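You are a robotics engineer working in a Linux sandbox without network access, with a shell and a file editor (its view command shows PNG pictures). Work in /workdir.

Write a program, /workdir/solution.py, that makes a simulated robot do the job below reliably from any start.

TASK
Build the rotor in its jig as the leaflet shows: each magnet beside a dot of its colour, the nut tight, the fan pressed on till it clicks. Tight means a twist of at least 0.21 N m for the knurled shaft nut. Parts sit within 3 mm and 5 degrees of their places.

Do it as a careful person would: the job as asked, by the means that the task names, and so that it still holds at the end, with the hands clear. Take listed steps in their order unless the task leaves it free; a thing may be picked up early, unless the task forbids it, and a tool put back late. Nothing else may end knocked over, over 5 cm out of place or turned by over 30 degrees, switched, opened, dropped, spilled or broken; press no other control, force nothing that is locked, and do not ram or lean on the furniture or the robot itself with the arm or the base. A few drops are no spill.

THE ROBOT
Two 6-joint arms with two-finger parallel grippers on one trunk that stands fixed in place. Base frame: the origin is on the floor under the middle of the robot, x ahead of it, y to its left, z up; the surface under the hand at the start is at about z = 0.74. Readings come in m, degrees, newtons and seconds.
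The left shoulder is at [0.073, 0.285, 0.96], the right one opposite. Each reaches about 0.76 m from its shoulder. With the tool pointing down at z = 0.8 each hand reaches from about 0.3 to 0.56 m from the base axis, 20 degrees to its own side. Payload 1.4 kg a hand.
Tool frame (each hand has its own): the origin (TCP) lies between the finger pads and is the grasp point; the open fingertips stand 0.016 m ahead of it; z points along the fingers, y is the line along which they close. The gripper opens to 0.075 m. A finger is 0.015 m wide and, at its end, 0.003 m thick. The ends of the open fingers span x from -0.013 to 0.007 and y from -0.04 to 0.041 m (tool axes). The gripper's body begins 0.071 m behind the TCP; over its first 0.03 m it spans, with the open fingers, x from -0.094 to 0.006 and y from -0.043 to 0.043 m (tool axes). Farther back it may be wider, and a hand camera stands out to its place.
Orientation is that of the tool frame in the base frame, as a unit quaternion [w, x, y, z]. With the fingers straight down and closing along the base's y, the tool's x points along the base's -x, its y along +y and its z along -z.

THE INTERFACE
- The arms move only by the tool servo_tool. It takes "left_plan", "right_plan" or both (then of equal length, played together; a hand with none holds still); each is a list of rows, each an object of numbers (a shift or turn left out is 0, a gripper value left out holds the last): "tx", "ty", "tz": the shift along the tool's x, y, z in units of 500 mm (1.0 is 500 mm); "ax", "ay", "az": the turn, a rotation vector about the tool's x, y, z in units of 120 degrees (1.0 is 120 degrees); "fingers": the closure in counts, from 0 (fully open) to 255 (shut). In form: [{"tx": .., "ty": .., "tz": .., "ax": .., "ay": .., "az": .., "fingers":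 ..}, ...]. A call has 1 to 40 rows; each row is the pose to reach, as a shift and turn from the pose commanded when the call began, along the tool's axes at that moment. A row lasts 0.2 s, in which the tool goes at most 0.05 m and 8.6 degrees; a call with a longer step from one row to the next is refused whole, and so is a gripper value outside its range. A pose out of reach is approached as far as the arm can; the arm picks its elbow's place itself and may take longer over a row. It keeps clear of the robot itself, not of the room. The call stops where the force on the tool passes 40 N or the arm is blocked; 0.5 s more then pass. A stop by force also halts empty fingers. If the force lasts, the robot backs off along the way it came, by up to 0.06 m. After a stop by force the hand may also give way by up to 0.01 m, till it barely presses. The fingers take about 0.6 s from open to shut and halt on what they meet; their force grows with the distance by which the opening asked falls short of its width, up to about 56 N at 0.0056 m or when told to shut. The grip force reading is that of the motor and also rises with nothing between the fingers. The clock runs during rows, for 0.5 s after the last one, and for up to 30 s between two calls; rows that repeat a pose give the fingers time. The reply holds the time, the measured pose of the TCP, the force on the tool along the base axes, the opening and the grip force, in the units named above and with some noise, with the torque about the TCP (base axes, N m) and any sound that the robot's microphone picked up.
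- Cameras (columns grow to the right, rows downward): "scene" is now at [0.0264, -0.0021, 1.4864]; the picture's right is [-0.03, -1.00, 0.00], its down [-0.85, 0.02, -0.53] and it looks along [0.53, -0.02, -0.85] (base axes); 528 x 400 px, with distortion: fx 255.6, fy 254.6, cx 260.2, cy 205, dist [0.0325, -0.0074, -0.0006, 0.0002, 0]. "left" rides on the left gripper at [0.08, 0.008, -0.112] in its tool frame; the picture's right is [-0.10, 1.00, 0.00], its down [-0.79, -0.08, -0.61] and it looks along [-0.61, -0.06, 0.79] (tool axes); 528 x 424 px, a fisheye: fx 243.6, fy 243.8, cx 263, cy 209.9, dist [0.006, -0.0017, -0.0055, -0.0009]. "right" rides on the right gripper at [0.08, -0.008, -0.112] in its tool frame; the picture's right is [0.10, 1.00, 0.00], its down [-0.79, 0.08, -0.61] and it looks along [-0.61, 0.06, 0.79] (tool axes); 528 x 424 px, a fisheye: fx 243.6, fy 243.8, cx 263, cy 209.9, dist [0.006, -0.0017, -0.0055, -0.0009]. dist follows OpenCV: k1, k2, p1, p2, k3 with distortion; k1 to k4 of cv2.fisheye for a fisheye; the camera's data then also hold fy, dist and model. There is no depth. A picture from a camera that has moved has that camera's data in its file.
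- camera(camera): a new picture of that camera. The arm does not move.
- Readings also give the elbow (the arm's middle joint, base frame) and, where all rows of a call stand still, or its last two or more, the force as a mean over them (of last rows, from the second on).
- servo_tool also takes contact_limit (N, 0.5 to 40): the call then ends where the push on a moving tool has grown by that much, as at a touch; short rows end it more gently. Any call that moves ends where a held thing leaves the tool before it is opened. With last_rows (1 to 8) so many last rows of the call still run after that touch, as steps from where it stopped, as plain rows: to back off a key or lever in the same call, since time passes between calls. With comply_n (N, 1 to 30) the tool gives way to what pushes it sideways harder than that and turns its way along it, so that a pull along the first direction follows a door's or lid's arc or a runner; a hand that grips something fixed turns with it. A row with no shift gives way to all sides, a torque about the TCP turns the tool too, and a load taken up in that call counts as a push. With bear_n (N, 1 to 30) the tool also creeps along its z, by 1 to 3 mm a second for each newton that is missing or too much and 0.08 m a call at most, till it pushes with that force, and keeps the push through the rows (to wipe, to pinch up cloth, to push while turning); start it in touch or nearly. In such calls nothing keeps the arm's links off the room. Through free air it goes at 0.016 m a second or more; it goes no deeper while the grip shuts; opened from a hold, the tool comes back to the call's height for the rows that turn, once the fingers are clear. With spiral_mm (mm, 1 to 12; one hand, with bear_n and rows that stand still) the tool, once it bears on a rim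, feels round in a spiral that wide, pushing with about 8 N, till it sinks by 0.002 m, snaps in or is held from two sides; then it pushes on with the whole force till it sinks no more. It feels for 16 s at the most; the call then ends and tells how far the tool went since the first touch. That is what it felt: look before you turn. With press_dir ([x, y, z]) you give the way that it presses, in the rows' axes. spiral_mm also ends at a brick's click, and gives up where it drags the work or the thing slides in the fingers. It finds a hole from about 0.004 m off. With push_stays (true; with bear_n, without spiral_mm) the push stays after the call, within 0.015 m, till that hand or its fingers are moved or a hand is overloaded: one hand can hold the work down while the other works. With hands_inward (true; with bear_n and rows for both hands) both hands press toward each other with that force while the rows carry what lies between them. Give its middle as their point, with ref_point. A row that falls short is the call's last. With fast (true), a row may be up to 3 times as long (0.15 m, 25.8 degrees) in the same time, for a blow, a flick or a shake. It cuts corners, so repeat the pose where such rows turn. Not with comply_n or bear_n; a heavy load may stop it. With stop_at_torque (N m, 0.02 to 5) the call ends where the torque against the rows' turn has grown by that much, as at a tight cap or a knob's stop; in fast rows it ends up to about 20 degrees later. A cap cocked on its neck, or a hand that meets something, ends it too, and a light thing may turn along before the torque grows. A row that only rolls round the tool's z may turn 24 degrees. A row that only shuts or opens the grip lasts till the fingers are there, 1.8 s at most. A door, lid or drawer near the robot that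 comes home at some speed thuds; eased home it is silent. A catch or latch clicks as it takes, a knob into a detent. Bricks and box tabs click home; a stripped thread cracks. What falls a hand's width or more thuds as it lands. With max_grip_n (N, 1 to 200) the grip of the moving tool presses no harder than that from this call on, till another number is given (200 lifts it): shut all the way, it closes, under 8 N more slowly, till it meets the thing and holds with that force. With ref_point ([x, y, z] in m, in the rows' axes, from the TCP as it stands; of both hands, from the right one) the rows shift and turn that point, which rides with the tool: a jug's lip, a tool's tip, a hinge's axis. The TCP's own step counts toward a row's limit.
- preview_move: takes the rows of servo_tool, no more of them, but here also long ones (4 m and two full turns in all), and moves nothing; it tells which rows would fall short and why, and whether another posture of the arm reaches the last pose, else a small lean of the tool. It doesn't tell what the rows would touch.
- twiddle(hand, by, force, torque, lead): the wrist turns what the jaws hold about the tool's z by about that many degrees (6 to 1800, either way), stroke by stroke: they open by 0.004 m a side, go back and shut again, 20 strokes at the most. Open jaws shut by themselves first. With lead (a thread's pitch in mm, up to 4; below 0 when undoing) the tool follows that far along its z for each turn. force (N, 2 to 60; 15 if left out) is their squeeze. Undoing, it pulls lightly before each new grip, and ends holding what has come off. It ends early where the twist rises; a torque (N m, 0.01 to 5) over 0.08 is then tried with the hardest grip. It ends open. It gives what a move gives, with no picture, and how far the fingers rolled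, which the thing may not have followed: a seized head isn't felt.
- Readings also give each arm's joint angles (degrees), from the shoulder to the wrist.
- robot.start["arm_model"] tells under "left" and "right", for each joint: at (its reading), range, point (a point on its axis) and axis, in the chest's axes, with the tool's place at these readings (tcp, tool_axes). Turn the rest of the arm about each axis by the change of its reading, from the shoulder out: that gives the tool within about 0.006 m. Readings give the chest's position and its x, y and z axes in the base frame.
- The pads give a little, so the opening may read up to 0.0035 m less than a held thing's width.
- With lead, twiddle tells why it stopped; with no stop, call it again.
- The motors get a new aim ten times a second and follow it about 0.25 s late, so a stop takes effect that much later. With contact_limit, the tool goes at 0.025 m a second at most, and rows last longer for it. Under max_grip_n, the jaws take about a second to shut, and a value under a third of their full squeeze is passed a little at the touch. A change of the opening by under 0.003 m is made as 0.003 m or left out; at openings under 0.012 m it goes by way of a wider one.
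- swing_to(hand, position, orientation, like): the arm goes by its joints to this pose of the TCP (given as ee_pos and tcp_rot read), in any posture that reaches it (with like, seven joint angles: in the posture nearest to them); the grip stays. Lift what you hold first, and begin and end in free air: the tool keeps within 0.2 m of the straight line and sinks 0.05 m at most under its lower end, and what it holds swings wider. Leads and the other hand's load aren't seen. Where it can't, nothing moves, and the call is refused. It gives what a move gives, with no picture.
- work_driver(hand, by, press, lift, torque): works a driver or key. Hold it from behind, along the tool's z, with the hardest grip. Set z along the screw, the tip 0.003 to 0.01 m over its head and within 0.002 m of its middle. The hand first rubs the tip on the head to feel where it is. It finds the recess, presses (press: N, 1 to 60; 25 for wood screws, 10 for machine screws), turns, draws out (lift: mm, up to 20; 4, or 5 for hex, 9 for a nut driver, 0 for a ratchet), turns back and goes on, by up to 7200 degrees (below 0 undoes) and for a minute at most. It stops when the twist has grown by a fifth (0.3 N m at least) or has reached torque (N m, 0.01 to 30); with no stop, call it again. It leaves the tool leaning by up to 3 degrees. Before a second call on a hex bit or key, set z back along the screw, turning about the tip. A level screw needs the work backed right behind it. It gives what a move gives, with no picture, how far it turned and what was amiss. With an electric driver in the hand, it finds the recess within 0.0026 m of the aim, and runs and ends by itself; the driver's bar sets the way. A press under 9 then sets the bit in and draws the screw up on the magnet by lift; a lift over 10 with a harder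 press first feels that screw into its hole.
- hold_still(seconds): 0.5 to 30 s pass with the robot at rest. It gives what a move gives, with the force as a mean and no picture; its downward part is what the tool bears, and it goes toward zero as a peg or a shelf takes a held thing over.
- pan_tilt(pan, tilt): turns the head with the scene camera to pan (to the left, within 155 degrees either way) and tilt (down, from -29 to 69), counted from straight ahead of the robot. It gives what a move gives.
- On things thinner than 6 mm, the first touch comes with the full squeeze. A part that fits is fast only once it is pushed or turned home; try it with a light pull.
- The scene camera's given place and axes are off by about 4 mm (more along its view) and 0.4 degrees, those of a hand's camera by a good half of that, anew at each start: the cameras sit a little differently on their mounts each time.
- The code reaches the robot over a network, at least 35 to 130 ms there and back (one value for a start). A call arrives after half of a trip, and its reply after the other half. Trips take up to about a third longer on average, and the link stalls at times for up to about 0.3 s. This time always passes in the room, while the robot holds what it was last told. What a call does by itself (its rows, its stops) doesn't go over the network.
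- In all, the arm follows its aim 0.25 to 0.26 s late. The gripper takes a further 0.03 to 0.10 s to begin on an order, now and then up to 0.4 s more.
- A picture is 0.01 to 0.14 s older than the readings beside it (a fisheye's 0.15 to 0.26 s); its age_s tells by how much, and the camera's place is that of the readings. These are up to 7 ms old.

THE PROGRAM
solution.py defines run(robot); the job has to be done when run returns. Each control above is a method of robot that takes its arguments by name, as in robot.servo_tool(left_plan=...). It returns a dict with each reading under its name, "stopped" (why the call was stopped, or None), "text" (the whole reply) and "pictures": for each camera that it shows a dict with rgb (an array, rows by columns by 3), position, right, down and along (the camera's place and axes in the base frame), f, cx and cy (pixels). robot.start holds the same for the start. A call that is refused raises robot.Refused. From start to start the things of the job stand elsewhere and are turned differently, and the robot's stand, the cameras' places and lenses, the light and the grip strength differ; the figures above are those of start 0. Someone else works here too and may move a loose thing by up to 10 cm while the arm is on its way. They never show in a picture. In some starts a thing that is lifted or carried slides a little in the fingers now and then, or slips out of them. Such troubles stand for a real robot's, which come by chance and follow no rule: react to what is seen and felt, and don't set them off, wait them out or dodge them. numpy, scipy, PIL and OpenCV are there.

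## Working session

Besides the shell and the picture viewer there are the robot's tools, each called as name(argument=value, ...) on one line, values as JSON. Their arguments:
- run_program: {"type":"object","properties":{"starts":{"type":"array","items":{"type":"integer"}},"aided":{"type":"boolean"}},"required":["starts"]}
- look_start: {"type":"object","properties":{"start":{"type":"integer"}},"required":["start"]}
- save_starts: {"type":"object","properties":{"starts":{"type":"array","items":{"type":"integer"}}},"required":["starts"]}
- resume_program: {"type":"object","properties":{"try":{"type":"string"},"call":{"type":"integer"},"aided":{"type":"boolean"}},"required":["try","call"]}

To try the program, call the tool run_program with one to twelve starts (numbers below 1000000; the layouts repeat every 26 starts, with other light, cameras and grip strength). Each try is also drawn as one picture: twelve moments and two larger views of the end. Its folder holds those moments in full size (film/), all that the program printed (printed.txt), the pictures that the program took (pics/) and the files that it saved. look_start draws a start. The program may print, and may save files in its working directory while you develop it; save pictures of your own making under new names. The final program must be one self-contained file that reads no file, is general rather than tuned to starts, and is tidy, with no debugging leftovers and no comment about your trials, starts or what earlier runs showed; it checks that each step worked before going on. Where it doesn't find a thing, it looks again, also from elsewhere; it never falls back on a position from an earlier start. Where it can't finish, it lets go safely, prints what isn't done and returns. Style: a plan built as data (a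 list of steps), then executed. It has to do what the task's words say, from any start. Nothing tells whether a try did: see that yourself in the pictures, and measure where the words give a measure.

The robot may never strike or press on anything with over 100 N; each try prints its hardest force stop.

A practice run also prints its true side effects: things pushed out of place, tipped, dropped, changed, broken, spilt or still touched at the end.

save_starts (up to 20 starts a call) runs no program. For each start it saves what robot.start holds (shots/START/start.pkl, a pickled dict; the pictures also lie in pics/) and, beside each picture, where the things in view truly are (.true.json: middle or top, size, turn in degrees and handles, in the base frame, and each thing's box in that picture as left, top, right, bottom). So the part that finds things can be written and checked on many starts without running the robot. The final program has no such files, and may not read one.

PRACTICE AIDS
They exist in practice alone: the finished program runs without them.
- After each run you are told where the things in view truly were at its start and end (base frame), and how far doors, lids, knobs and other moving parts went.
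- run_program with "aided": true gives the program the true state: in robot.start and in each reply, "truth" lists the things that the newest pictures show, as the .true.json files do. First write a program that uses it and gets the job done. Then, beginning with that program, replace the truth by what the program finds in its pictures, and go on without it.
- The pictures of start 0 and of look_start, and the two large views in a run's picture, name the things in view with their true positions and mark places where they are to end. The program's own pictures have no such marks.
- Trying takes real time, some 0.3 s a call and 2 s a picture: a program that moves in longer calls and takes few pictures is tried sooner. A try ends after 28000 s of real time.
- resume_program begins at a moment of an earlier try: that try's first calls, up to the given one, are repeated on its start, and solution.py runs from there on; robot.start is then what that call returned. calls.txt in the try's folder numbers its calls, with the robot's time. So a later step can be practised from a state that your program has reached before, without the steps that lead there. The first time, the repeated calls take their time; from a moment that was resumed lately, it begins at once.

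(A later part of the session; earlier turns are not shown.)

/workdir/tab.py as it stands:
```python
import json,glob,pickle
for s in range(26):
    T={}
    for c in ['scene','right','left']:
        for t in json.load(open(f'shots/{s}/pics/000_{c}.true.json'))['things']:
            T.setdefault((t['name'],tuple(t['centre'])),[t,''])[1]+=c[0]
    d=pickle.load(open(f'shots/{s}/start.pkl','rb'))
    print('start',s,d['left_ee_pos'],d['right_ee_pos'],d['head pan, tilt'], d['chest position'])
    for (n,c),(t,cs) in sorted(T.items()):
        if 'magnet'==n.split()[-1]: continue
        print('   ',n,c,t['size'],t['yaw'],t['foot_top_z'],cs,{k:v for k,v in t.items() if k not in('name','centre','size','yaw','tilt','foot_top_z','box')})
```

```bash
cd /workdir; cat src/b_vision.py; cat dev.py; cat lib0.py; cat mont.py; cat truth.py; python3 tab.py
```

```text
# ---------------------------------------------------------------- pictures

def features(rgb):
    """Log brightness and two log colour ratios, whose steps don't depend on gain or cast."""
    mix = np.float32([[0.25, 1, 0.4], [0.35, -1, 0.4], [0.15, 0, -0.8]])
    return np.log(np.asarray(rgb, np.float32) + 14) @ mix


PALETTE = features(list(COLOURS.values()))


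class Picture:
    def __init__(self, data):
        self.rgb = np.asarray(data["rgb"], np.float32)
        self.f, self.scale = data["f"], np.array([data["f"], data.get("fy", data["f"])])
        self.centre, self.dist = np.array([data["cx"], data["cy"]]), np.array(data["dist"], float)
        self.fisheye = data["model"] == "fisheye"
        axes = np.array([data["right"], data["down"], data["along"]], float).T
        self.told = pose(data["position"], Rotation.from_matrix(axes).as_matrix())

    def pixels(self, v):
        """Where directions, given in the camera's axes, fall in the picture."""
        k, x, y, z = self.dist, v[..., 0], v[..., 1], v[..., 2]
        if self.fisheye:
            r = np.hypot(x, y) + 1e-12
            t = np.arctan2(r, z)
            t2 = np.minimum(t * t, 1.5)
            s = t * (1 + t2 * (k[0] + t2 * (k[1] + t2 * (k[2] + t2 * k[3])))) / r
            x, y = x * s, y * s
        else:
            x, y = x / np.maximum(z, 1e-3), y / np.maximum(z, 1e-3)
            r2 = np.minimum(x * x + y * y, 3.0)
            s = 1 + r2 * (k[0] + r2 * (k[1] + r2 * k[4]))
            x, y = (x * s + 2 * k[2] * x * y + k[3] * (r2 + 2 * x * x),
                    y * s + k[2] * (r2 + 2 * y * y) + 2 * k[3] * x * y)
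        return np.stack([x, y], -1) * self.scale + self.centre

    def directions(self, uv):
        n = (np.asarray(uv, float).reshape(-1, 1, 2) - self.centre) / self.scale
        undo = cv2.fisheye.undistortPoints if self.fisheye else cv2.undistortPoints
        n = undo(n, np.eye(3), self.dist)[:, 0]
        return unit(np.c_[n, np.ones(len(n))])

    def holds(self, uv):
        inside = ((uv > 4) & (uv < np.array(self.rgb.shape[1::-1]) - 5)).all(-1)
        return inside & (np.linalg.norm(uv - self.centre, axis=-1) < (1.03 * self.f if self.fisheye else np.inf))

    def sample(self, v, image=None):
        uv = self.pixels(v).astype(np.float32)
        return cv2.remap(self.rgb if image is None else image, uv[..., 0], uv[..., 1], cv2.INTER_LINEAR,
                         borderMode=cv2.BORDER_REPLICATE)


def cast(scene, eye, rays):
    """Depth, colour and owner of what each ray meets in a scene of (shapes, pose) bodies."""
    depth, colour, owner = np.full(len(rays), np.inf), np.zeros(len(rays), int), np.full(len(rays), -1)
    for k, (shapes, T) in enumerate(scene):
        o, d = (eye - T[:3, 3]) @ T[:3, :3], rays @ T[:3, :3]
        for shape in shapes:
            to = shape.middle - o
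            near = np.flatnonzero(to @ to - (d @ to) ** 2 < shape.bound ** 2)
            if len(near):
                t, c = shape.hit(o, d[near])
                first = t < depth[near]
                depth[near[first]], colour[near[first]], owner[near[first]] = t[first], c[first], k
    return depth, colour, owner


class Outline:
    """Points on the edges that a camera should see, with the colour step expected across each."""

    def __init__(self, scene, picture, camera, bodies, spacing=3.5):
        self.picture, self.camera, eye = picture, camera, camera[:3, 3]
        found = [np.zeros((0, 7))]
        for k in bodies:
            shapes, T = scene[k]
            local = (eye - T[:3, 3]) @ T[:3, :3]
            step = np.linalg.norm(local - shapes[0].middle) * spacing / picture.f
            e = np.vstack([shape.edges(local, step) for shape in shapes if shape.outline])
            found.append(np.c_[carry(T, e[:, :3]), e[:, 3:] @ T[:3, :3].T, np.full(len(e), k)])
        e = np.vstack(found)
        e = e[picture.holds(picture.pixels((e[:, :3] - eye) @ camera[:3, :3])) & (e[:, 2] > TABLE + 1.5 * MM)]
        distance = np.linalg.norm(e[:, :3] - eye, axis=1)
        ray = (e[:, :3] - eye) / distance[:, None]
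        normal = unit(np.cross(ray, e[:, 3:6]))
        beside = [unit(ray + s * normal / picture.f) for s in (-1, 0, 1)]
        depth, colour, _ = (a.reshape(3, -1) for a in cast(scene, eye, np.vstack(beside)))
        step = PALETTE[colour[2]] - PALETTE[colour[0]]
        shown = (depth[1] > distance - 1.2 * MM) & (depth.min(0) > distance - 12 * MM)
        keep = shown & (np.linalg.norm(step, axis=1) > 0.2)
        self.point, self.body, self.step = e[keep, :3], e[keep, 6].astype(int), step[keep]
        self.ray, self.normal, self.distance = ray[keep], normal[keep], distance[keep]

    def likeness(self, change):
        """How well colour changes, one row of them for each point, resemble the expected steps."""
        size = np.linalg.norm(self.step, axis=1)[:, None]
        way = (self.step / size)[:, None]
        along = (change * way).sum(-1)
        return np.clip((along - 0.7 * np.linalg.norm(change - along[..., None] * way, axis=-1)) / size, 0, None)

    def measure(self, reach):
        """For each point the offset in pixels to the best edge within reach, and that edge's quality."""
        s = np.arange(-reach - 2, reach + 2.01, 0.5)
        rays = self.ray[:, None] + self.normal[:, None] * (s / self.picture.f)[:, None]
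        rgb = self.picture.sample(rays @ self.camera[:3, :3])
        F = features(rgb)
        like = self.likeness(F[:, 4:] - F[:, :-4])
        peak = (like[:, 1:-1] >= like[:, :-2]) & (like[:, 1:-1] > like[:, 2:])
        merit = peak * np.minimum(like[:, 1:-1], 0.6) * np.exp(-0.5 * (s[3:-3] / reach) ** 2)
        row, at = np.arange(len(rgb))[:, None], merit.argmax(1)[:, None] + 3
        level = (rgb * unit(rgb[row, at + 3] - rgb[row, at - 3])).sum(-1)
        slope, window = np.gradient(level, axis=1), np.arange(-2, 3)
        at = np.clip(at - 2 + slope[row, at + window].argmax(1)[:, None], 2, len(s) - 3)
        weight = np.maximum(slope[row, at + window] - 0.3 * slope[row, at], 0) + 1e-6
        return (weight * s[at + window]).sum(1) / weight.sum(1), merit.max(1)

    def scores(self, moves, blur):
        """The mean likeness of the outline after each of several rigid moves in the room."""
        image = cv2.GaussianBlur(features(self.picture.rgb), (0, 0), blur)
        across = self.normal * (self.distance * (0.4 + 1.1 * blur) / self.picture.f)[:, None]
        out = []
        for chunk in np.array_split(moves, len(moves) // 500 + 1):
            M = inverse(self.camera) @ chunk
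            a, b = (self.picture.sample(np.tensordot(p, M[:, :3, :3], (1, 2)) + M[:, :3, 3], image)
                    for p in (self.point - across, self.point + across))
            out.append(np.minimum(self.likeness(b - a), 0.4).mean(0))
        return np.concatenate(out) / 0.4

    def lever(self, centre):
        """Pixels by which the points move across their edges per step of a body turning about centre."""
        return np.c_[self.normal, np.cross(self.point - centre, self.normal)] * (self.picture.f / self.distance)[:, None]
import os
os.environ['OMP_NUM_THREADS']=os.environ['OPENBLAS_NUM_THREADS']='1'
import glob,pickle
for f in sorted(glob.glob('/workdir/src/*.py')): exec(compile(open(f).read(),f,'exec'))
from mont import mont
np.set_printoptions(linewidth=200,precision=2,suppress=True)
def overlay(scene,pic,C,scale=3,bodies=None,spacing=3,gamma=.75):
    O=Outline(scene,pic,C,range(len(scene)) if bodies is None else bodies,spacing)
    im=cv2.resize((255*(pic.rgb/255.)**gamma).astype(np.uint8)[...,::-1],None,fx=scale,fy=scale,interpolation=cv2.INTER_CUBIC)
    for u in pic.pixels(O.ray@C[:3,:3]): cv2.circle(im,(int(round((u[0]+.5)*scale-.5)),int(round((u[1]+.5)*scale-.5))),1 if scale>2 else 0,(255,0,255),-1)
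    return im
def start(s): return pickle.load(open(f'/workdir/shots/{s}/start.pkl','rb'))
def readpose(st,h):
    q=st[h+'_tcp_rot'];return pose(st[h+'_ee_pos'],Rotation.from_quat(q[1:]+q[:1]).as_matrix())
import numpy as np, pickle, cv2, time
from scipy.spatial.transform import Rotation as Rot
def Rq(q): return Rot.from_quat([q[1],q[2],q[3],q[0]]).as_matrix()
def qR(R):
    q=Rot.from_matrix(R).as_quat(); return [float(q[3]),float(q[0]),float(q[1]),float(q[2])]
def down(yaw,pitch=0,roll=0):
    return Rot.from_euler('z',yaw,degrees=True).as_matrix()@Rot.from_euler('y',-pitch,degrees=True).as_matrix()@np.diag([-1.,1,-1])@Rot.from_euler('z',roll,degrees=True).as_matrix()
class B:
    def __init__(s,robot): s.r=robot; s.last=robot.start; s.log=[]
    def pose(s,h): return np.array(s.last[h+'_ee_pos']),Rq(s.last[h+'_tcp_rot'])
    def call(s,name,**k):
        s.last=getattr(s.r,name)(**k); return s.last
    def rows(s,dp,dr,fingers=None,step=0.04,astep=7,n=None):
        n=n or max(1,int(np.ceil(max(np.linalg.norm(dp)/step,np.degrees(np.linalg.norm(dr))/astep))))
        out=[]
        for i in range(1,n+1):
            a=np.array(dp)*i/n/0.5; b=np.degrees(dr)*i/n/120
            r=dict(tx=a[0],ty=a[1],tz=a[2],ax=b[0],ay=b[1],az=b[2]); r={k:float(v) for k,v in r.items()}
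            if fingers is not None: r['fingers']=fingers
            out.append(r)
        return out
    def move(s,h,p,R=None,fingers=None,step=0.04,n=None,**k):
        p0,R0=s.pose(h); R=R0 if R is None else R
        r=s.call('servo_tool',**{h+'_plan':s.rows(R0.T@(np.array(p)-p0),Rot.from_matrix(R0.T@R).as_rotvec(),fingers,step,n=n)},**k)
        p1,R1=s.pose(h)
        print('move',h,np.round(p,4),'err mm',np.round((p1-p)*1e3,1),'deg',np.round(Rot.from_matrix(R1@R.T).as_rotvec(degrees=True),1),'F',r[h+'_force'],r['stopped'],'t',r['time'],list(r['pictures']))
        return r
    def swing(s,h,p,R):
        try: r=s.call('swing_to',hand=h,position=[float(x) for x in p],orientation=qR(R))
        except s.r.Refused as e: print('REFUSED',e); return
        p1,R1=s.pose(h)
        print('swing',h,np.round(p,4),'err mm',np.round((p1-p)*1e3,1),'deg',np.round(Rot.from_matrix(R1@R.T).as_rotvec(degrees=True),1),'F',r[h+'_force'],r['stopped'],'t',r['time'],r[h+'_joint angles'])
        return r
    def snap(s,c,name):
        r=s.r.camera(camera=c); s.last={**s.last,**r}
        pickle.dump({k:v for k,v in r.items()},open(name+'.pkl','wb'))
        cv2.imwrite(name+'.png',r['pictures'][c]['rgb'][...,::-1]); return r
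import cv2,numpy as np,sys
def mont(files,out='v/a.png',cols=3,scale=1,rot=False,crop=None):
    ims=[]
    for f in files:
        im=cv2.imread(f) if isinstance(f,str) else f
        if crop: im=im[crop[1]:crop[3],crop[0]:crop[2]]
        if rot: im=im[::-1,::-1]
        ims.append(cv2.resize(im,None,fx=scale,fy=scale,interpolation=cv2.INTER_CUBIC))
    h=max(i.shape[0] for i in ims);w=max(i.shape[1] for i in ims)
    ims=[np.pad(i,((0,h-i.shape[0]),(0,w-i.shape[1]),(0,0))) for i in ims]
    while len(ims)%cols: ims.append(ims[0]*0)
    cv2.imwrite(out,np.vstack([np.hstack(ims[i:i+cols]) for i in range(0,len(ims),cols)]))
import json,numpy as np
def things(s):
    T={}
    for c in ['scene','right','left']:
        for t in json.load(open(f'/workdir/shots/{s}/pics/000_{c}.true.json'))['things']:
            T[(t['name'],tuple(t['centre']))]=t
    return list(T.values())
if __name__=='__main__':
    L=[]
    for s in range(26):
        T=things(s); H=[t for t in T if t['name']=='magnet holder']
        if not H: continue
        h=H[0];a=np.radians(h['yaw']);R=np.array([[np.cos(a),np.sin(a)],[-np.sin(a),np.cos(a)]])
        M=[(*(R@(np.array(t['centre'][:2])-h['centre'][:2])*1e3),t['name'][0],t['yaw']-h['yaw']) for t in T if t['name'].endswith('magnet')]
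        M.sort(key=lambda m:(m[1]>0,m[0])); print(s,''.join(m[2] for m in M),[m[3] for m in M],end='; ')
        if len(M)==6: L.append([m[:2] for m in M])
    print(np.mean(L,0).round(2),np.std(L,0).round(2))
start 0 [0.2746, 0.012, 0.9693] [0.3562, -0.2549, 0.9692] [-1.7, 57.9] [-0.0001, -0.0, 0.9601]
    brass end ring (0.614, -0.154, 0.747) [0.054, 0.054, 0.013] -115.0 [0.74, 0.753] srl {}
    collared shaft (0.423, 0.203, 0.797) [0.054, 0.054, 0.114] -64.0 [0.74, 0.854] srl {}
    cooling fan (0.665, -0.308, 0.747) [0.054, 0.054, 0.015] -167.0 [0.74, 0.755] srl {}
    knurled shaft nut (0.589, -0.225, 0.746) [0.028, 0.028, 0.012] 67.0 [0.74, 0.752] srl {}
    magnet holder (0.439, -0.207, 0.747) [0.144, 0.084, 0.015] -71.0 [0.74, 0.755] srl {}
    shaft holder (0.605, 0.04, 0.754) [0.07, 0.07, 0.028] -90.0 [0.74, 0.768] srl {}
    slotted core (0.344, 0.042, 0.756) [0.056, 0.056, 0.032] -101.0 [0.74, 0.772] srl {}
start 1 [0.2725, 0.0351, 0.9962] [0.3208, -0.2307, 0.9926] [-7.5, 53.6] [0.0002, 0.0002, 0.9602]
    brass end ring (0.65, -0.15, 0.747) [0.054, 0.054, 0.013] 98.0 [0.74, 0.753] srl {}
    collared shaft (0.442, 0.198, 0.797) [0.054, 0.054, 0.114] -151.0 [0.74, 0.854] srl {}
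    cooling fan (0.784, -0.278, 0.747) [0.054, 0.054, 0.015] 12.0 [0.74, 0.755] srl {}
    knurled shaft nut (0.588, -0.253, 0.746) [0.028, 0.028, 0.012] 127.0 [0.74, 0.752] srl {}
    magnet holder (0.454, -0.313, 0.747) [0.144, 0.084, 0.015] -112.0 [0.74, 0.755] srl {}
    shaft holder (0.605, 0.04, 0.754) [0.07, 0.07, 0.028] -90.0 [0.74, 0.768] srl {}
    slotted core (0.498, 0.067, 0.756) [0.056, 0.056, 0.032] -99.0 [0.74, 0.772] srl {}
start 2 [0.289, 0.171, 1.0204] [0.3169, -0.1094, 0.9691] [2.7, 56.6] [-0.0, 0.0, 0.9602]
    brass end ring (0.43, 0.221, 0.747) [0.054, 0.054, 0.013] 126.0 [0.74, 0.753] srl {}
    collared shaft (0.395, 0.127, 0.797) [0.054, 0.054, 0.114] -50.0 [0.74, 0.854] srl {}
    cooling fan (0.673, -0.16, 0.747) [0.054, 0.054, 0.015] -2.0 [0.74, 0.755] srl {}
    knurled shaft nut (0.619, -0.086, 0.746) [0.028, 0.028, 0.012] 108.0 [0.74, 0.752] srl {}
    magnet holder (0.454, -0.022, 0.747) [0.144, 0.084, 0.015] -55.0 [0.74, 0.755] srl {}
    shaft holder (0.605, 0.24, 0.754) [0.07, 0.07, 0.028] -90.0 [0.74, 0.768] srl {}
    slotted core (0.647, 0.039, 0.756) [0.056, 0.056, 0.032] -154.0 [0.74, 0.772] srl {}
start 3 [0.3185, 0.102, 0.9693] [0.2498, -0.4715, 0.968] [0.2, 57.6] [-0.0001, 0.0, 0.9601]
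    brass end ring (0.457, 0.223, 0.747) [0.054, 0.054, 0.013] -119.0 [0.74, 0.753] srl {}
    collared shaft (0.44, 0.122, 0.797) [0.054, 0.054, 0.114] 103.0 [0.74, 0.854] srl {}
    cooling fan (0.711, -0.23, 0.747) [0.054, 0.054, 0.015] -125.0 [0.74, 0.755] srl {}
    knurled shaft nut (0.6, -0.118, 0.746) [0.028, 0.028, 0.012] 76.0 [0.74, 0.752] srl {}
    magnet holder (0.45, -0.121, 0.747) [0.144, 0.084, 0.015] -86.0 [0.74, 0.755] srl {}
    shaft holder (0.605, 0.19, 0.754) [0.07, 0.07, 0.028] -90.0 [0.74, 0.768] srl {}
    slotted core (0.43, 0.009, 0.756) [0.056, 0.056, 0.032] 153.0 [0.74, 0.772] srl {}
start 4 [0.2855, 0.1742, 1.0276] [0.3075, -0.1313, 0.9977] [12.1, 55.9] [-0.0001, 0.0001, 0.9598]
    brass end ring (0.489, 0.452, 0.747) [0.054, 0.054, 0.013] 142.0 [0.74, 0.753] srl {}
    collared shaft (0.659, 0.132, 0.797) [0.054, 0.054, 0.114] 21.0 [0.74, 0.854] srl {}
    cooling fan (0.655, -0.088, 0.747) [0.054, 0.054, 0.015] -38.0 [0.74, 0.755] srl {}
< truncated 46 characters >.028, 0.028, 0.012] 22.0 [0.74, 0.752] srl {}
    magnet holder (0.495, -0.102, 0.747) [0.144, 0.084, 0.015] -90.0 [0.74, 0.755] srl {}
    shaft holder (0.605, 0.24, 0.754) [0.07, 0.07, 0.028] -90.0 [0.74, 0.768] srl {}
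    slotted core (0.387, 0.075, 0.756) [0.056, 0.056, 0.032] 97.0 [0.74, 0.772] srl {}
start 5 [0.272, -0.0268, 0.9702] [0.2639, -0.294, 0.969] [-9.6, 52.6] [0.0001, 0.0, 0.96]
    brass end ring (0.482, 0.043, 0.747) [0.054, 0.054, 0.013] -167.0 [0.74, 0.753] srl {}
    collared shaft (0.643, -0.242, 0.797) [0.054, 0.054, 0.114] -162.0 [0.74, 0.854] srl {}
    cooling fan (0.685, -0.36, 0.747) [0.054, 0.054, 0.015] 24.0 [0.74, 0.755] srl {}
    knurled shaft nut (0.662, -0.109, 0.746) [0.028, 0.028, 0.012] -147.0 [0.74, 0.752] srl {}
    magnet holder (0.503, -0.326, 0.747) [0.144, 0.084, 0.015] -95.0 [0.74, 0.755] srl {}
    shaft holder (0.605, 0.04, 0.754) [0.07, 0.07, 0.028] -90.0 [0.74, 0.768] srl {}
    slotted core (0.447, -0.16, 0.756) [0.056, 0.056, 0.032] 141.0 [0.74, 0.772] srl {}
start 6 [0.2517, 0.4728, 0.9671] [0.3087, -0.1269, 1.011] [8.9, 56.5] [0.0001, -0.0001, 0.9599]
    brass end ring (0.465, 0.276, 0.747) [0.054, 0.054, 0.013] 83.0 [0.74, 0.753] srl {}
    collared shaft (0.436, 0.118, 0.797) [0.054, 0.054, 0.114] -36.0 [0.74, 0.854] srl {}
    cooling fan (0.647, -0.15, 0.747) [0.054, 0.054, 0.015] 35.0 [0.74, 0.755] srl {}
    knurled shaft nut (0.625, -0.064, 0.746) [0.028, 0.028, 0.012] -44.0 [0.74, 0.752] srl {}
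    magnet holder (0.459, -0.036, 0.747) [0.144, 0.084, 0.015] -58.0 [0.74, 0.755] srl {}
    slotted core (0.615, 0.381, 0.756) [0.056, 0.056, 0.032] 30.0 [0.74, 0.772] srl {}
start 7 [0.3085, 0.1306, 0.9689] [0.2708, -0.445, 0.9675] [30.2, 51.5] [-0.0001, 0.0001, 0.96]
    brass end ring (0.511, 0.432, 0.747) [0.054, 0.054, 0.013] -93.0 [0.74, 0.753] srl {}
    collared shaft (0.344, 0.137, 0.797) [0.054, 0.054, 0.114] -103.0 [0.74, 0.854] srl {}
    cooling fan (0.656, -0.08, 0.747) [0.054, 0.054, 0.015] 173.0 [0.74, 0.755] srl {}
    knurled shaft nut (0.667, 0.012, 0.746) [0.028, 0.028, 0.012] -144.0 [0.74, 0.752] srl {}
    magnet holder (0.491, -0.104, 0.747) [0.144, 0.084, 0.015] -72.0 [0.74, 0.755] srl {}
    shaft holder (0.655, 0.24, 0.754) [0.07, 0.07, 0.028] -90.0 [0.74, 0.768] srl {}
    slotted core (0.413, 0.029, 0.756) [0.056, 0.056, 0.032] 6.0 [0.74, 0.772] srl {}
start 8 [0.2753, 0.0135, 0.9693] [0.2998, -0.2582, 1.0333] [-8.1, 57.5] [0.0002, -0.0001, 0.9601]
    brass end ring (0.346, -0.009, 0.747) [0.054, 0.054, 0.013] -119.0 [0.74, 0.753] srl {}
    collared shaft (0.605, -0.061, 0.797) [0.054, 0.054, 0.114] 102.0 [0.74, 0.854] srl {}
    cooling fan (0.57, -0.265, 0.747) [0.054, 0.054, 0.015] -171.0 [0.74, 0.755] srl {}
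    knurled shaft nut (0.569, -0.174, 0.746) [0.028, 0.028, 0.012] -63.0 [0.74, 0.752] srl {}
    magnet holder (0.347, -0.163, 0.747) [0.144, 0.084, 0.015] -58.0 [0.74, 0.755] srl {}
    shaft holder (0.555, 0.04, 0.754) [0.07, 0.07, 0.028] -90.0 [0.74, 0.768] srl {}
    slotted core (0.458, 0.056, 0.756) [0.056, 0.056, 0.032] 60.0 [0.74, 0.772] srl {}
start 9 [0.3168, 0.1063, 0.9694] [0.2361, -0.4862, 0.995] [-0.8, 57.3] [0.0, -0.0001, 0.9599]
    brass end ring (0.643, 0.009, 0.747) [0.054, 0.054, 0.013] -53.0 [0.74, 0.753] srl {}
    collared shaft (0.519, 0.345, 0.797) [0.054, 0.054, 0.114] -77.0 [0.74, 0.854] srl {}
    cooling fan (0.57, -0.314, 0.747) [0.054, 0.054, 0.015] 54.0 [0.74, 0.755] srl {}
    knurled shaft nut (0.51, -0.173, 0.746) [0.028, 0.028, 0.012] -123.0 [0.74, 0.752] srl {}
    magnet holder (0.423, -0.176, 0.747) [0.144, 0.084, 0.015] -84.0 [0.74, 0.755] srl {}
    shaft holder (0.605, 0.14, 0.754) [0.07, 0.07, 0.028] -90.0 [0.74, 0.768] srl {}
    slotted core (0.424, 0.107, 0.756) [0.056, 0.056, 0.032] -126.0 [0.74, 0.772] srl {}
start 10 [0.2783, 0.1879, 1.029] [0.2738, -0.4367, 1.0101] [19.6, 59.6] [0.0001, -0.0, 0.9599]
    brass end ring (0.421, 0.278, 0.747) [0.054, 0.054, 0.013] 170.0 [0.74, 0.753] srl {}
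    collared shaft (0.45, 0.163, 0.797) [0.054, 0.054, 0.114] 122.0 [0.74, 0.854] srl {}
    cooling fan (0.649, -0.064, 0.747) [0.054, 0.054, 0.015] 180.0 [0.74, 0.755] srl {}
    knurled shaft nut (0.602, 0.024, 0.746) [0.028, 0.028, 0.012] -42.0 [0.74, 0.752] srl {}
    magnet holder (0.476, -0.051, 0.747) [0.144, 0.084, 0.015] -60.0 [0.74, 0.755] srl {}
    slotted core (0.568, 0.435, 0.756) [0.056, 0.056, 0.032] -13.0 [0.74, 0.772] srl {}
start 11 [0.2291, 0.2754, 0.807] [0.2705, -0.4474, 0.9684] [7.7, 52.5] [0.0002, -0.0, 0.9599]
    brass end ring (0.539, 0.395, 0.747) [0.054, 0.054, 0.013] -18.0 [0.74, 0.753] srl {}
    collared shaft (0.333, 0.143, 0.797) [0.054, 0.054, 0.114] -141.0 [0.74, 0.854] srl {}
    cooling fan (0.601, -0.099, 0.747) [0.054, 0.054, 0.015] 5.0 [0.74, 0.755] srl {}
    knurled shaft nut (0.573, 0.034, 0.746) [0.028, 0.028, 0.012] -93.0 [0.74, 0.752] srl {}
    magnet holder (0.433, -0.103, 0.747) [0.144, 0.084, 0.015] -73.0 [0.74, 0.755] srl {}
    shaft holder (0.555, 0.24, 0.754) [0.07, 0.07, 0.028] -90.0 [0.74, 0.768] srl {}
    slotted core (0.598, 0.102, 0.756) [0.056, 0.056, 0.032] -64.0 [0.74, 0.772] srl {}
start 12 [0.2995, 0.1479, 1.0075] [0.3029, -0.1406, 0.9693] [11.1, 56.4] [-0.0, -0.0, 0.9602]
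    brass end ring (0.409, 0.107, 0.747) [0.054, 0.054, 0.013] -157.0 [0.74, 0.753] srl {}
    collared shaft (0.458, 0.229, 0.797) [0.054, 0.054, 0.114] 162.0 [0.74, 0.854] srl {}
    cooling fan (0.656, -0.177, 0.747) [0.054, 0.054, 0.015] 172.0 [0.74, 0.755] srl {}
    knurled shaft nut (0.633, -0.065, 0.746) [0.028, 0.028, 0.012] 47.0 [0.74, 0.752] srl {}
    magnet holder (0.51, -0.087, 0.747) [0.144, 0.084, 0.015] -126.0 [0.74, 0.755] srl {}
    shaft holder (0.605, 0.24, 0.754) [0.07, 0.07, 0.028] -90.0 [0.74, 0.768] srl {}
    slotted core (0.484, 0.396, 0.756) [0.056, 0.056, 0.032] 159.0 [0.74, 0.772] srl {}
start 13 [0.2671, 0.0556, 0.9961] [0.2847, -0.175, 1.0062] [16.5, 66.5] [0.0001, -0.0001, 0.96]
    brass end ring (0.408, 0.067, 0.747) [0.054, 0.054, 0.013] -162.0 [0.74, 0.753] srl {}
    collared shaft (0.657, -0.08, 0.797) [0.054, 0.054, 0.114] 97.0 [0.74, 0.854] srl {}
    cooling fan (0.654, -0.225, 0.747) [0.054, 0.054, 0.015] 28.0 [0.74, 0.755] srl {}
    knurled shaft nut (0.587, -0.117, 0.746) [0.028, 0.028, 0.012] 19.0 [0.74, 0.752] srl {}
    magnet holder (0.468, -0.152, 0.747) [0.144, 0.084, 0.015] -66.0 [0.74, 0.755] srl {}
    shaft holder (0.605, 0.14, 0.754) [0.07, 0.07, 0.028] -90.0 [0.74, 0.768] srl {}
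    slotted core (0.521, 0.259, 0.756) [0.056, 0.056, 0.032] 20.0 [0.74, 0.772] srl {}
start 14 [0.2619, 0.084, 1.0235] [0.3403, -0.2008, 0.9693] [-2.3, 59.9] [-0.0, 0.0, 0.96]
    brass end ring (0.486, 0.178, 0.747) [0.054, 0.054, 0.013] 172.0 [0.74, 0.753] srl {}
    collared shaft (0.442, 0.261, 0.797) [0.054, 0.054, 0.114] 165.0 [0.74, 0.854] srl {}
    cooling fan (0.529, -0.232, 0.747) [0.054, 0.054, 0.015] 121.0 [0.74, 0.755] srl {}
    knurled shaft nut (0.598, -0.115, 0.746) [0.028, 0.028, 0.012] -171.0 [0.74, 0.752] srl {}
    magnet holder (0.388, -0.132, 0.747) [0.144, 0.084, 0.015] -87.0 [0.74, 0.755] srl {}
    slotted core (0.387, 0.159, 0.756) [0.056, 0.056, 0.032] 140.0 [0.74, 0.772] srl {}
start 15 [0.3044, 0.138, 0.9694] [0.3089, -0.1334, 0.9697] [-2.7, 57.3] [0.0001, 0.0001, 0.9599]
    brass end ring (0.408, 0.235, 0.747) [0.054, 0.054, 0.013] -22.0 [0.74, 0.753] srl {}
    collared shaft (0.503, 0.24, 0.797) [0.054, 0.054, 0.114] -69.0 [0.74, 0.854] srl {}
    cooling fan (0.631, -0.317, 0.747) [0.054, 0.054, 0.015] -48.0 [0.74, 0.755] srl {}
    knurled shaft nut (0.632, -0.142, 0.746) [0.028, 0.028, 0.012] -175.0 [0.74, 0.752] srl {}
    magnet holder (0.416, -0.106, 0.747) [0.144, 0.084, 0.015] -84.0 [0.74, 0.755] srl {}
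    shaft holder (0.605, 0.14, 0.754) [0.07, 0.07, 0.028] -90.0 [0.74, 0.768] srl {}
    slotted core (0.453, 0.15, 0.756) [0.056, 0.056, 0.032] -13.0 [0.74, 0.772] srl {}
start 16 [0.2708, 0.046, 0.9689] [0.2224, -0.5037, 0.9685] [-3.4, 57.4] [0.0001, 0.0002, 0.9601]
    brass end ring (0.452, 0.068, 0.747) [0.054, 0.054, 0.013] -72.0 [0.74, 0.753] srl {}
    collared shaft (0.591, 0.272, 0.797) [0.054, 0.054, 0.114] 2.0 [0.74, 0.854] srl {}
    cooling fan (0.649, -0.275, 0.747) [0.054, 0.054, 0.015] 6.0 [0.74, 0.755] srl {}
    knurled shaft nut (0.721, -0.096, 0.746) [0.028, 0.028, 0.012] 56.0 [0.74, 0.752] srl {}
    magnet holder (0.464, -0.259, 0.747) [0.144, 0.084, 0.015] -83.0 [0.74, 0.755] srl {}
    shaft holder (0.605, 0.04, 0.754) [0.07, 0.07, 0.028] -90.0 [0.74, 0.768] srl {}
    slotted core (0.363, -0.08, 0.756) [0.056, 0.056, 0.032] 60.0 [0.74, 0.772] srl {}
start 17 [0.2639, 0.0751, 0.9969] [0.3355, -0.2081, 0.9694] [0.9, 59.3] [0.0001, -0.0001, 0.9599]
    brass end ring (0.617, 0.292, 0.747) [0.054, 0.054, 0.013] 139.0 [0.74, 0.753] srl {}
    collared shaft (0.338, 0.176, 0.797) [0.054, 0.054, 0.114] -56.0 [0.74, 0.854] srl {}
    cooling fan (0.556, -0.122, 0.747) [0.054, 0.054, 0.015] 69.0 [0.74, 0.755] srl {}
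    knurled shaft nut (0.64, -0.102, 0.746) [0.028, 0.028, 0.012] 60.0 [0.74, 0.752] srl {}
    magnet holder (0.437, -0.196, 0.747) [0.144, 0.084, 0.015] -71.0 [0.74, 0.755] srl {}
    shaft holder (0.605, 0.14, 0.754) [0.07, 0.07, 0.028] -90.0 [0.74, 0.768] srl {}
    slotted core (0.436, -0.02, 0.756) [0.056, 0.056, 0.032] 26.0 [0.74, 0.772] srl {}
start 18 [0.2888, 0.1683, 0.9954] [0.3171, -0.1047, 0.9695] [12.5, 58.1] [-0.0, -0.0001, 0.9603]
    brass end ring (0.329, 0.188, 0.747) [0.054, 0.054, 0.013] -15.0 [0.74, 0.753] srl {}
    collared shaft (0.478, 0.069, 0.797) [0.054, 0.054, 0.114] 164.0 [0.74, 0.854] srl {}
    cooling fan (0.612, -0.027, 0.747) [0.054, 0.054, 0.015] -14.0 [0.74, 0.755] srl {}
    knurled shaft nut (0.692, 0.022, 0.746) [0.028, 0.028, 0.012] 146.0 [0.74, 0.752] srl {}
    magnet holder (0.446, -0.066, 0.747) [0.144, 0.084, 0.015] -115.0 [0.74, 0.755] srl {}
    shaft holder (0.655, 0.24, 0.754) [0.07, 0.07, 0.028] -90.0 [0.74, 0.768] srl {}
    slotted core (0.434, 0.18, 0.756) [0.056, 0.056, 0.032] 143.0 [0.74, 0.772] srl {}
start 19 [0.3142, 0.1122, 0.9696] [0.3173, -0.109, 0.9693] [8.8, 56.4] [-0.0002, -0.0001, 0.9601]
    brass end ring (0.531, 0.135, 0.747) [0.054, 0.054, 0.013] -137.0 [0.74, 0.753] srl {}
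    collared shaft (0.399, 0.33, 0.797) [0.054, 0.054, 0.114] 135.0 [0.74, 0.854] srl {}
    cooling fan (0.627, -0.149, 0.747) [0.054, 0.054, 0.015] -27.0 [0.74, 0.755] srl {}
    knurled shaft nut (0.706, -0.1, 0.746) [0.028, 0.028, 0.012] -26.0 [0.74, 0.752] srl {}
    magnet holder (0.424, -0.106, 0.747) [0.144, 0.084, 0.015] -93.0 [0.74, 0.755] srl {}
    shaft holder (0.655, 0.14, 0.754) [0.07, 0.07, 0.028] -90.0 [0.74, 0.768] srl {}
    slotted core (0.704, 0.017, 0.756) [0.056, 0.056, 0.032] -34.0 [0.74, 0.772] srl {}
start 20 [0.2737, 0.0254, 0.9692] [0.3227, -0.2682, 0.969] [-7.0, 58.2] [0.0001, -0.0001, 0.96]
    brass end ring (0.34, 0.052, 0.747) [0.054, 0.054, 0.013] 4.0 [0.74, 0.753] srl {}
    collared shaft (0.573, 0.154, 0.797) [0.054, 0.054, 0.114] 127.0 [0.74, 0.854] srl {}
    cooling fan (0.661, -0.254, 0.747) [0.054, 0.054, 0.015] -131.0 [0.74, 0.755] srl {}
    knurled shaft nut (0.623, -0.159, 0.746) [0.028, 0.028, 0.012] -2.0 [0.74, 0.752] srl {}
    magnet holder (0.521, -0.261, 0.747) [0.144, 0.084, 0.015] -85.0 [0.74, 0.755] srl {}
    shaft holder (0.605, 0.04, 0.754) [0.07, 0.07, 0.028] -90.0 [0.74, 0.768] srl {}
    slotted core (0.443, 0.037, 0.756) [0.056, 0.056, 0.032] -81.0 [0.74, 0.772] srl {}
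start 21 [0.3424, 0.1966, 0.9694] [0.3104, -0.1243, 0.9694] [10.3, 60.5] [0.0002, -0.0001, 0.9599]
    brass end ring (0.521, 0.345, 0.747) [0.054, 0.054, 0.013] -72.0 [0.74, 0.753] srl {}
    collared shaft (0.37, 0.159, 0.797) [0.054, 0.054, 0.114] -155.0 [0.74, 0.854] srl {}
    cooling fan (0.553, -0.195, 0.747) [0.054, 0.054, 0.015] -52.0 [0.74, 0.755] srl {}
    knurled shaft nut (0.596, 0.09, 0.746) [0.028, 0.028, 0.012] 175.0 [0.74, 0.752] srl {}
    magnet holder (0.355, -0.023, 0.747) [0.144, 0.084, 0.015] -96.0 [0.74, 0.755] srl {}
    shaft holder (0.555, 0.24, 0.754) [0.07, 0.07, 0.028] -90.0 [0.74, 0.768] srl {}
    slotted core (0.597, -0.066, 0.756) [0.056, 0.056, 0.032] -137.0 [0.74, 0.772] srl {}
start 22 [0.2711, 0.0424, 0.9694] [0.3552, -0.2294, 0.9692] [-5.5, 59.6] [0.0003, -0.0, 0.9598]
    brass end ring (0.439, 0.258, 0.747) [0.054, 0.054, 0.013] -23.0 [0.74, 0.753] srl {}
    collared shaft (0.317, 0.12, 0.797) [0.054, 0.054, 0.114] 102.0 [0.74, 0.854] srl {}
    cooling fan (0.62, -0.312, 0.747) [0.054, 0.054, 0.015] -145.0 [0.74, 0.755] srl {}
    knurled shaft nut (0.56, -0.213, 0.746) [0.028, 0.028, 0.012] -88.0 [0.74, 0.752] srl {}
    magnet holder (0.45, -0.197, 0.747) [0.144, 0.084, 0.015] -93.0 [0.74, 0.755] srl {}
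    shaft holder (0.605, 0.14, 0.754) [0.07, 0.07, 0.028] -90.0 [0.74, 0.768] srl {}
    slotted core (0.416, -0.014, 0.756) [0.056, 0.056, 0.032] -96.0 [0.74, 0.772] srl {}
start 23 [0.2715, 0.4459, 0.998] [0.2472, -0.4733, 0.996] [4.2, 51.3] [-0.0001, -0.0, 0.9601]
    brass end ring (0.427, 0.075, 0.747) [0.054, 0.054, 0.013] -18.0 [0.74, 0.753] srl {}
    collared shaft (0.483, 0.225, 0.797) [0.054, 0.054, 0.114] -161.0 [0.74, 0.854] srl {}
    cooling fan (0.631, -0.099, 0.747) [0.054, 0.054, 0.015] 59.0 [0.74, 0.755] srl {}
    knurled shaft nut (0.671, 0.022, 0.746) [0.028, 0.028, 0.012] 67.0 [0.74, 0.752] srl {}
    slotted core (0.488, 0.314, 0.756) [0.056, 0.056, 0.032] -3.0 [0.74, 0.772] srl {}
start 24 [0.3201, 0.0957, 0.9697] [0.3641, -0.2491, 0.9693] [-1.2, 53.1] [-0.0, 0.0001, 0.9602]
    brass end ring (0.564, 0.236, 0.747) [0.054, 0.054, 0.013] 128.0 [0.74, 0.753] srl {}
    collared shaft (0.631, -0.041, 0.797) [0.054, 0.054, 0.114] 177.0 [0.74, 0.854] srl {}
    cooling fan (0.577, -0.241, 0.747) [0.054, 0.054, 0.015] 76.0 [0.74, 0.755] srl {}
    knurled shaft nut (0.614, -0.129, 0.746) [0.028, 0.028, 0.012] 44.0 [0.74, 0.752] srl {}
    magnet holder (0.422, -0.189, 0.747) [0.144, 0.084, 0.015] -54.0 [0.74, 0.755] srl {}
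    shaft holder (0.605, 0.04, 0.754) [0.07, 0.07, 0.028] -90.0 [0.74, 0.768] srl {}
    slotted core (0.441, 0.01, 0.756) [0.056, 0.056, 0.032] 148.0 [0.74, 0.772] srl {}
start 25 [0.343, 0.1985, 0.969] [0.3215, -0.0965, 0.9693] [9.3, 56.6] [0.0002, 0.0, 0.96]
    brass end ring (0.517, 0.33, 0.747) [0.054, 0.054, 0.013] -63.0 [0.74, 0.753] srl {}
    collared shaft (0.653, 0.086, 0.797) [0.054, 0.054, 0.114] 154.0 [0.74, 0.854] srl {}
    cooling fan (0.652, -0.07, 0.747) [0.054, 0.054, 0.015] 63.0 [0.74, 0.755] srl {}
    knurled shaft nut (0.633, 0.013, 0.746) [0.028, 0.028, 0.012] 113.0 [0.74, 0.752] srl {}
    magnet holder (0.379, -0.042, 0.747) [0.144, 0.084, 0.015] -73.0 [0.74, 0.755] srl {}
    shaft holder (0.605, 0.19, 0.754) [0.07, 0.07, 0.028] -90.0 [0.74, 0.768] srl {}
    slotted core (0.48, 0.18, 0.756) [0.056, 0.056, 0.032] -80.0 [0.74, 0.772] srl {}
```

View /workdir/start0/pics/000_scene.png

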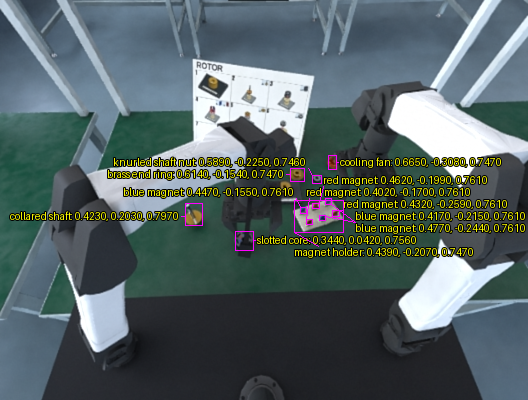

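```bash
cd /workdir; ls runs runs/008_start6 runs/004_start6; cat solution.py; cat cal2.py; cat hid.py
```

```text
runs:
002_start1
004_start6
005_start6
006_start6
007_start6
008_start6

runs/004_start6:
calls.txt
film
film.png
leaf0.pkl
leaf0.png
leaf1.pkl
leaf1.png
leaf2.pkl
leaf2.png
leaf3.pkl
leaf3.png
leafl0.pkl
leafl0.png
leafl1.pkl
leafl1.png
part0.pkl
part0.png
part1.pkl
part1.png
part2.pkl
part2.png
part3.pkl
part3.png
part4.pkl
part4.png
part5.pkl
part5.png
pics
printed.txt
s0.pkl
s0.png
s1.pkl
s1.png
s2.pkl
s2.png
solution.py

runs/008_start6:
calls.txt
data.pkl
film
film.png
pics
printed.txt
solution.py
import numpy as np, pickle, cv2, time
from scipy.spatial.transform import Rotation as Rot
def Rq(q): return Rot.from_quat([q[1],q[2],q[3],q[0]]).as_matrix()
def qR(R):
    q=Rot.from_matrix(R).as_quat(); return [float(q[3]),float(q[0]),float(q[1]),float(q[2])]
def down(yaw,pitch=0,roll=0):
    return Rot.from_euler('z',yaw,degrees=True).as_matrix()@Rot.from_euler('y',-pitch,degrees=True).as_matrix()@np.diag([-1.,1,-1])@Rot.from_euler('z',roll,degrees=True).as_matrix()
class B:
    def __init__(s,robot): s.r=robot; s.last=robot.start; s.log=[]
    def pose(s,h): return np.array(s.last[h+'_ee_pos']),Rq(s.last[h+'_tcp_rot'])
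    def call(s,name,**k):
        s.last=getattr(s.r,name)(**k); return s.last
    def rows(s,dp,dr,fingers=None,step=0.04,astep=7,n=None):
        n=n or max(1,int(np.ceil(max(np.linalg.norm(dp)/step,np.degrees(np.linalg.norm(dr))/astep))))
        out=[]
        for i in range(1,n+1):
            a=np.array(dp)*i/n/0.5; b=np.degrees(dr)*i/n/120
            r=dict(tx=a[0],ty=a[1],tz=a[2],ax=b[0],ay=b[1],az=b[2]); r={k:float(v) for k,v in r.items()}
            if fingers is not None: r['fingers']=fingers
            out.append(r)
        return out
    def move(s,h,p,R=None,fingers=None,step=0.04,n=None,**k):
        p0,R0=s.pose(h); R=R0 if R is None else R
        r=s.call('servo_tool',**{h+'_plan':s.rows(R0.T@(np.array(p)-p0),Rot.from_matrix(R0.T@R).as_rotvec(),fingers,step,n=n)},**k)
        p1,R1=s.pose(h)
        print('move',h,np.round(p,4),'err mm',np.round((p1-p)*1e3,1),'deg',np.round(Rot.from_matrix(R1@R.T).as_rotvec(degrees=True),1),'F',r[h+'_force'],r['stopped'],'t',r['time'],list(r['pictures']))
        return r
    def swing(s,h,p,R):
        try: r=s.call('swing_to',hand=h,position=[float(x) for x in p],orientation=qR(R))
        except s.r.Refused as e: print('REFUSED',e); return
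        p1,R1=s.pose(h)
        print('swing',h,np.round(p,4),'err mm',np.round((p1-p)*1e3,1),'deg',np.round(Rot.from_matrix(R1@R.T).as_rotvec(degrees=True),1),'F',r[h+'_force'],r['stopped'],'t',r['time'],r[h+'_joint angles'])
        return r
    def snap(s,c,name):
        r=s.r.camera(camera=c); s.last={**s.last,**r}
        pickle.dump({k:v for k,v in r.items()},open(name+'.pkl','wb'))
        cv2.imwrite(name+'.png',r['pictures'][c]['rgb'][...,::-1]); return r
class Arm:
    def __init__(s,m,chest=(0,0,0.96)):
        k=[0,1,3,4,5,6]
        s.at=np.radians(np.array(m['at'])[k]); s.rng=np.radians(np.array(m['range'])[k])
        s.pt=np.array(m['point'])[k]+chest; s.ax=np.array(m['axis'])[k]; s.ax/=np.linalg.norm(s.ax,axis=1)[:,None]
        s.p0=np.array(m['tcp'])+chest; s.R0=Rot.from_matrix(np.array(m['tool_axes']).T).as_matrix()
    def fk(s,q,jac=False):
        R=np.eye(3);t=np.zeros(3);A=[];P=[]
        for i in range(6):
            A.append(R@s.ax[i]);P.append(R@s.pt[i]+t)
            Ri=Rot.from_rotvec(s.ax[i]*(q[i]-s.at[i])).as_matrix()
            t=t+R@(s.pt[i]-Ri@s.pt[i]);R=R@Ri
        p=R@s.p0+t;Rt=R@s.R0
        if not jac: return p,Rt
        A=np.array(A);P=np.array(P)
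        return p,Rt,np.vstack([np.cross(A,p-P).T,A.T]),P
    def ik(s,p,R,q0=None):
        q=np.array(s.at if q0 is None else q0)
        for it in range(60):
            pp,RR,J,_=s.fk(q,True)
            e=np.r_[p-pp,0.2*Rot.from_matrix(R@RR.T).as_rotvec()]
            if np.linalg.norm(e)<1e-5: break
            J[3:]*=0.2
            d=J.T@np.linalg.solve(J@J.T+1e-5*np.eye(6),e)
            d*=min(1,0.4/np.abs(d).max())
            q=np.clip(q+d,s.rng[:,0],s.rng[:,1])
        return q,np.linalg.norm(e)
def run(robot):
    b=B(robot); rng=np.random.default_rng(0); data=[]
    AR={h:Arm(robot.start['arm_model'][h]) for h in('left','right')}
    def shot(c,tag):
        time.sleep(0.9)
        r=robot.camera(camera=c); st=b.call('hold_still',seconds=0.5)
        data.append((tag,c,r['pictures'][c],{k:v for k,v in st.items() if k not in('pictures','truth')}))
    def sw(h,p,R):
        try: b.call('swing_to',hand=h,position=[float(x) for x in p],orientation=qR(R)); return True
        except robot.Refused as e: print('ref',h,p); return False
    park={'left':(0.25,0.5,0.97),'right':(0.25,-0.5,0.97)}
    sw('left',park['left'],down(40,10)); sw('right',park['right'],down(-40,10))
    shot('scene','scene')
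    for h in ('right','left'):
        for f in (0,85,170,255,0):
            b.call('servo_tool',**{h+'_plan':[{'fingers':f}]}); shot(h,'fing%d'%f)
    jig=np.array([0.58,0.05,0.77])
    for h,s in (('right',-1),('left',1)):
        base=np.array([0.06,0.3*s]); n=0
        for k in range(400):
            if n>=22: break
            yaw=rng.uniform(-60,60)-30*s; pitch=rng.uniform(0,45)
            R=down(yaw,pitch)
            d=rng.uniform(0.05,0.2); 
            p=jig-R@np.array([rng.uniform(0,.05),rng.uniform(-.04,.04),d])
            if p[2]<0.9 and (h=='left' or p[2]<0.85): continue
            if (p+R@[.1,0,-.11])[2]<0.9: continue
            q,e=AR[h].ik(p,R)
            if e>1e-3 or np.degrees(q[2])<25: continue
            if n==0: sw(h,(0.4,0.2*s,1.0),down(-10*s,25))
            if sw(h,p,R): shot(h,'jig'); n+=1
        sw(h,(0.4,0.2*s,1.0),down(-10*s,25)); sw(h,park[h],down(40*s,10))
    b.call('pan_tilt',pan=0,tilt=40)
    sw('right',(0.4,-0.2,1.1),down(30,70))
    for roll in (-110,-50,0,40,100):
        if sw('right',(0.3,0.02,1.27),down(85,90,roll)): shot('scene','grip')
    b.call('servo_tool',right_plan=[{'fingers':255}]); shot('scene','grip')
    if sw('right',(0.3,0.02,1.27),down(85,90,40)): shot('scene','grip')
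    pickle.dump((robot.start['arm_model'],data),open('data.pkl','wb'))
from cal1 import *
import sys
def bundle(views,dim,P,free,prior,reaches,scenefn=mkscene,fixcam=False):
    keys=list(P); dim=dict(dim); P={k:np.array(v,float) for k,v in P.items()};P_={k:v.copy() for k,v in P.items()};d0=dict(dim)
    npar=len(free)+3*len(keys)
    for reach in reaches:
        scene=scenefn(dim,P); pert=[scenefn({**dim,k:dim[k]+1e-3},P) for k in free]; rows=[]; cols={}
        for v in views:
            pic=withpose(v['pic'],v['C']);S=samples(scene,pic,v['mask']);off,q,a,b=search(S,pic,reach)
            J=np.zeros((len(off),npar));o=v['C'][:3,3]
            for j,sc in enumerate(pert):
                Pp=allsamples(sc,o)[0]
                if j==0: n0=len(allsamples(scene,o)[0])
                if len(Pp)==n0: J[:,j]=((Pp[S['i']]-S['P'])*S['n']).sum(1)*pic['f']/S['r']/1e-3
            for j,k in enumerate(keys):
                m=S['K']==j;Jo=jac(S,pic,scene[j][1][:3,3]);J[m,len(free)+3*j:len(free)+3*j+3]=Jo[m][:,[0,1,5]]*[1e-3,1e-3,np.pi/180]
            rows.append([off,q,J,-jac(S,pic,o),np.zeros(6),S,a,b])
        x=np.zeros(npar)
        sig=np.r_[[3.]*len(free),np.concatenate([prior[k] for k in keys])]
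        x0=np.r_[[d0[k]-dim[k] for k in free],np.concatenate([(P_[k]-P[k])*[1e3,1e3,1] for k in keys])]
        for it in range(8):
            H=np.diag(30/sig**2);g=H@x0;st=[]
            for r in rows:
                off,q,J,Jc,xc=r[:5];e=off-J@x-Jc@xc;w=(q>.12)*q/(1+(e/(max(reach*.25,.4)*(3 if it<2 else 1)))**2)
                Hc=np.linalg.inv(Jc.T@(Jc*w[:,None])+np.eye(6));B=J.T@(Jc*w[:,None]);gc=Jc.T@(w*off)
                H+=J.T@(J*w[:,None])-B@Hc@B.T;g+=J.T@(w*off)-B@Hc@gc;st.append((Hc,B,gc))
            x=np.linalg.solve(H,g)
            for r,(Hc,B,gc) in zip(rows,st): r[4]=Hc@(gc-B.T@x)
        for j,k in enumerate(free): dim[k]+=x[j]
        for j,k in enumerate(keys): P[k]+=x[len(free)+3*j:len(free)+3*j+3]*[1e-3,1e-3,1]
        for v,r in zip(views,rows): v['C']=moved(v['C'],r[4])
        E=np.concatenate([r[0]-r[2]@x-r[3]@r[4] for r in rows]);Q=np.concatenate([r[1] for r in rows])
        print(reach,'inl',np.mean((abs(E)<.7)&(Q>.12)).round(3),'med',np.median(abs(E[Q>.12])).round(3),flush=True)
    good=(abs(E)<.7)&(Q>.12);ca=np.concatenate([r[5]['ca'] for r in rows]);cb=np.concatenate([r[5]['cb'] for r in rows]);a=np.vstack([r[6] for r in rows]);b=np.vstack([r[7] for r in rows])
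    for k,i in CI.items():
        c=np.vstack([a[ca==i],b[cb==i]])
        if len(c): print(k,len(c),np.median(c,0).round(),end='; ')
    print();print({k:round(float(v),2) for k,v in dim.items()});print({k:v.round(4).tolist() for k,v in P.items()})
    return dim,P
if __name__=='__main__':
    views=[dict(pic=d[2],C=C,mask=handmask(d[2]),d=d) for d,C in pickle.load(open('cal1.pkl','rb'))]
    prior={k:[.3,.3,.3] for k in P0};prior['jig']=[5,5,.05];prior['stand']=[.05,.05,.05]
    P0['jig']=(.583,.05,0)
    dim,P=bundle(views,DIM,P0,list(DIM),prior,(10,8,6,5,4,3,2,2))
    pickle.dump((views,dim,P),open('cal2.pkl','wb'))
    scene=mkscene(dim,P)
    mont([overlay(scene,withpose(views[i]['pic'],views[i]['C']))[:620][::-1,::-1] for i in (5,33)],cols=1)
from vis import *
from kin import Arm
from lib0 import Rq
np.set_printoptions(linewidth=200,precision=2,suppress=True,floatmode='fixed')
m,D=pickle.load(open('runs/008_start6/data.pkl','rb'))
views,dim,P=pickle.load(open('cal2.pkl','rb'))
for h in ('right','left'):
    A=Arm(m[h]);V=[v for v in views if v['d'][1]==h]
    rows=[];ys=[];ms=[];info=[]
    for v in V:
        st=v['d'][3];q=np.radians(np.array(st[h+'_joint angles'])[[0,1,3,4,5,6]]);p,R,J,Pj=A.fk(q,True)
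        C0=campose(v['pic']);C=v['C'];T=pose(st[h+'_ee_pos'],Rq(st[h+'_tcp_rot']));ms.append((np.linalg.inv(T)@C0)[:3].ravel())
        y=np.r_[(C[:3,3]-C0[:3,3])*1e3,Rot.from_matrix(C[:3,:3]@C0[:3,:3].T).as_rotvec(degrees=True)*4]
        ax=J[3:].T;Jc=np.vstack([np.cross(ax,C0[:3,3]-Pj).T*17.45,ax.T*4])
        Jm=np.block([[R,np.zeros((3,3))],[np.zeros((3,3)),R*4]])
        # gravity moment arms of the hand, wrist and forearm about each joint
        pts=[p+R@[-.044,0,-.11],Pj[3],Pj[2]]
        G=np.array([[np.cross(x-Pj[j],[0,0,-1])@ax[j]*(j<n) for j in range(6)] for x,n in zip(pts,(6,3,2))])
        rows.append((Jc,Jm,G));ys.append(y);info.append(np.degrees(q))
        # the same error as joint angles
    print(h,'mount',np.mean(ms,0).reshape(3,4).round(4).tolist(),np.std(ms,0).max())
    def fit(name,f,sig):
        X=np.vstack([f(*r) for r in rows]);y=np.concatenate(ys);sig=np.array(sig,float)
        c=np.linalg.solve(X.T@X+np.diag(.25/sig**2),X.T@y);e=(y-X@c).reshape(-1,6)/[1,1,1,4,4,4];print(name,c,'\n   res',e.std(0));return e
    fit('off',lambda Jc,Jm,G:np.c_[Jc,Jm],[3]*6+[2.5]*3+[.25]*3)
    e=fit('off+hand',lambda Jc,Jm,G:np.c_[Jc,Jm,Jc*G[0]],[3]*6+[2.5]*3+[.25]*3+[20]*6)
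    e=fit('off+hand+world',lambda Jc,Jm,G:np.c_[Jc,Jm,Jc*G[0],np.eye(6)],[3]*6+[2.5]*3+[.25]*3+[20]*6+[3]*6)
    for i,r,y in zip(info,e,ys): print(i.round(),r,np.linalg.solve(rows[0][0],y)*0 if 0 else '')
```

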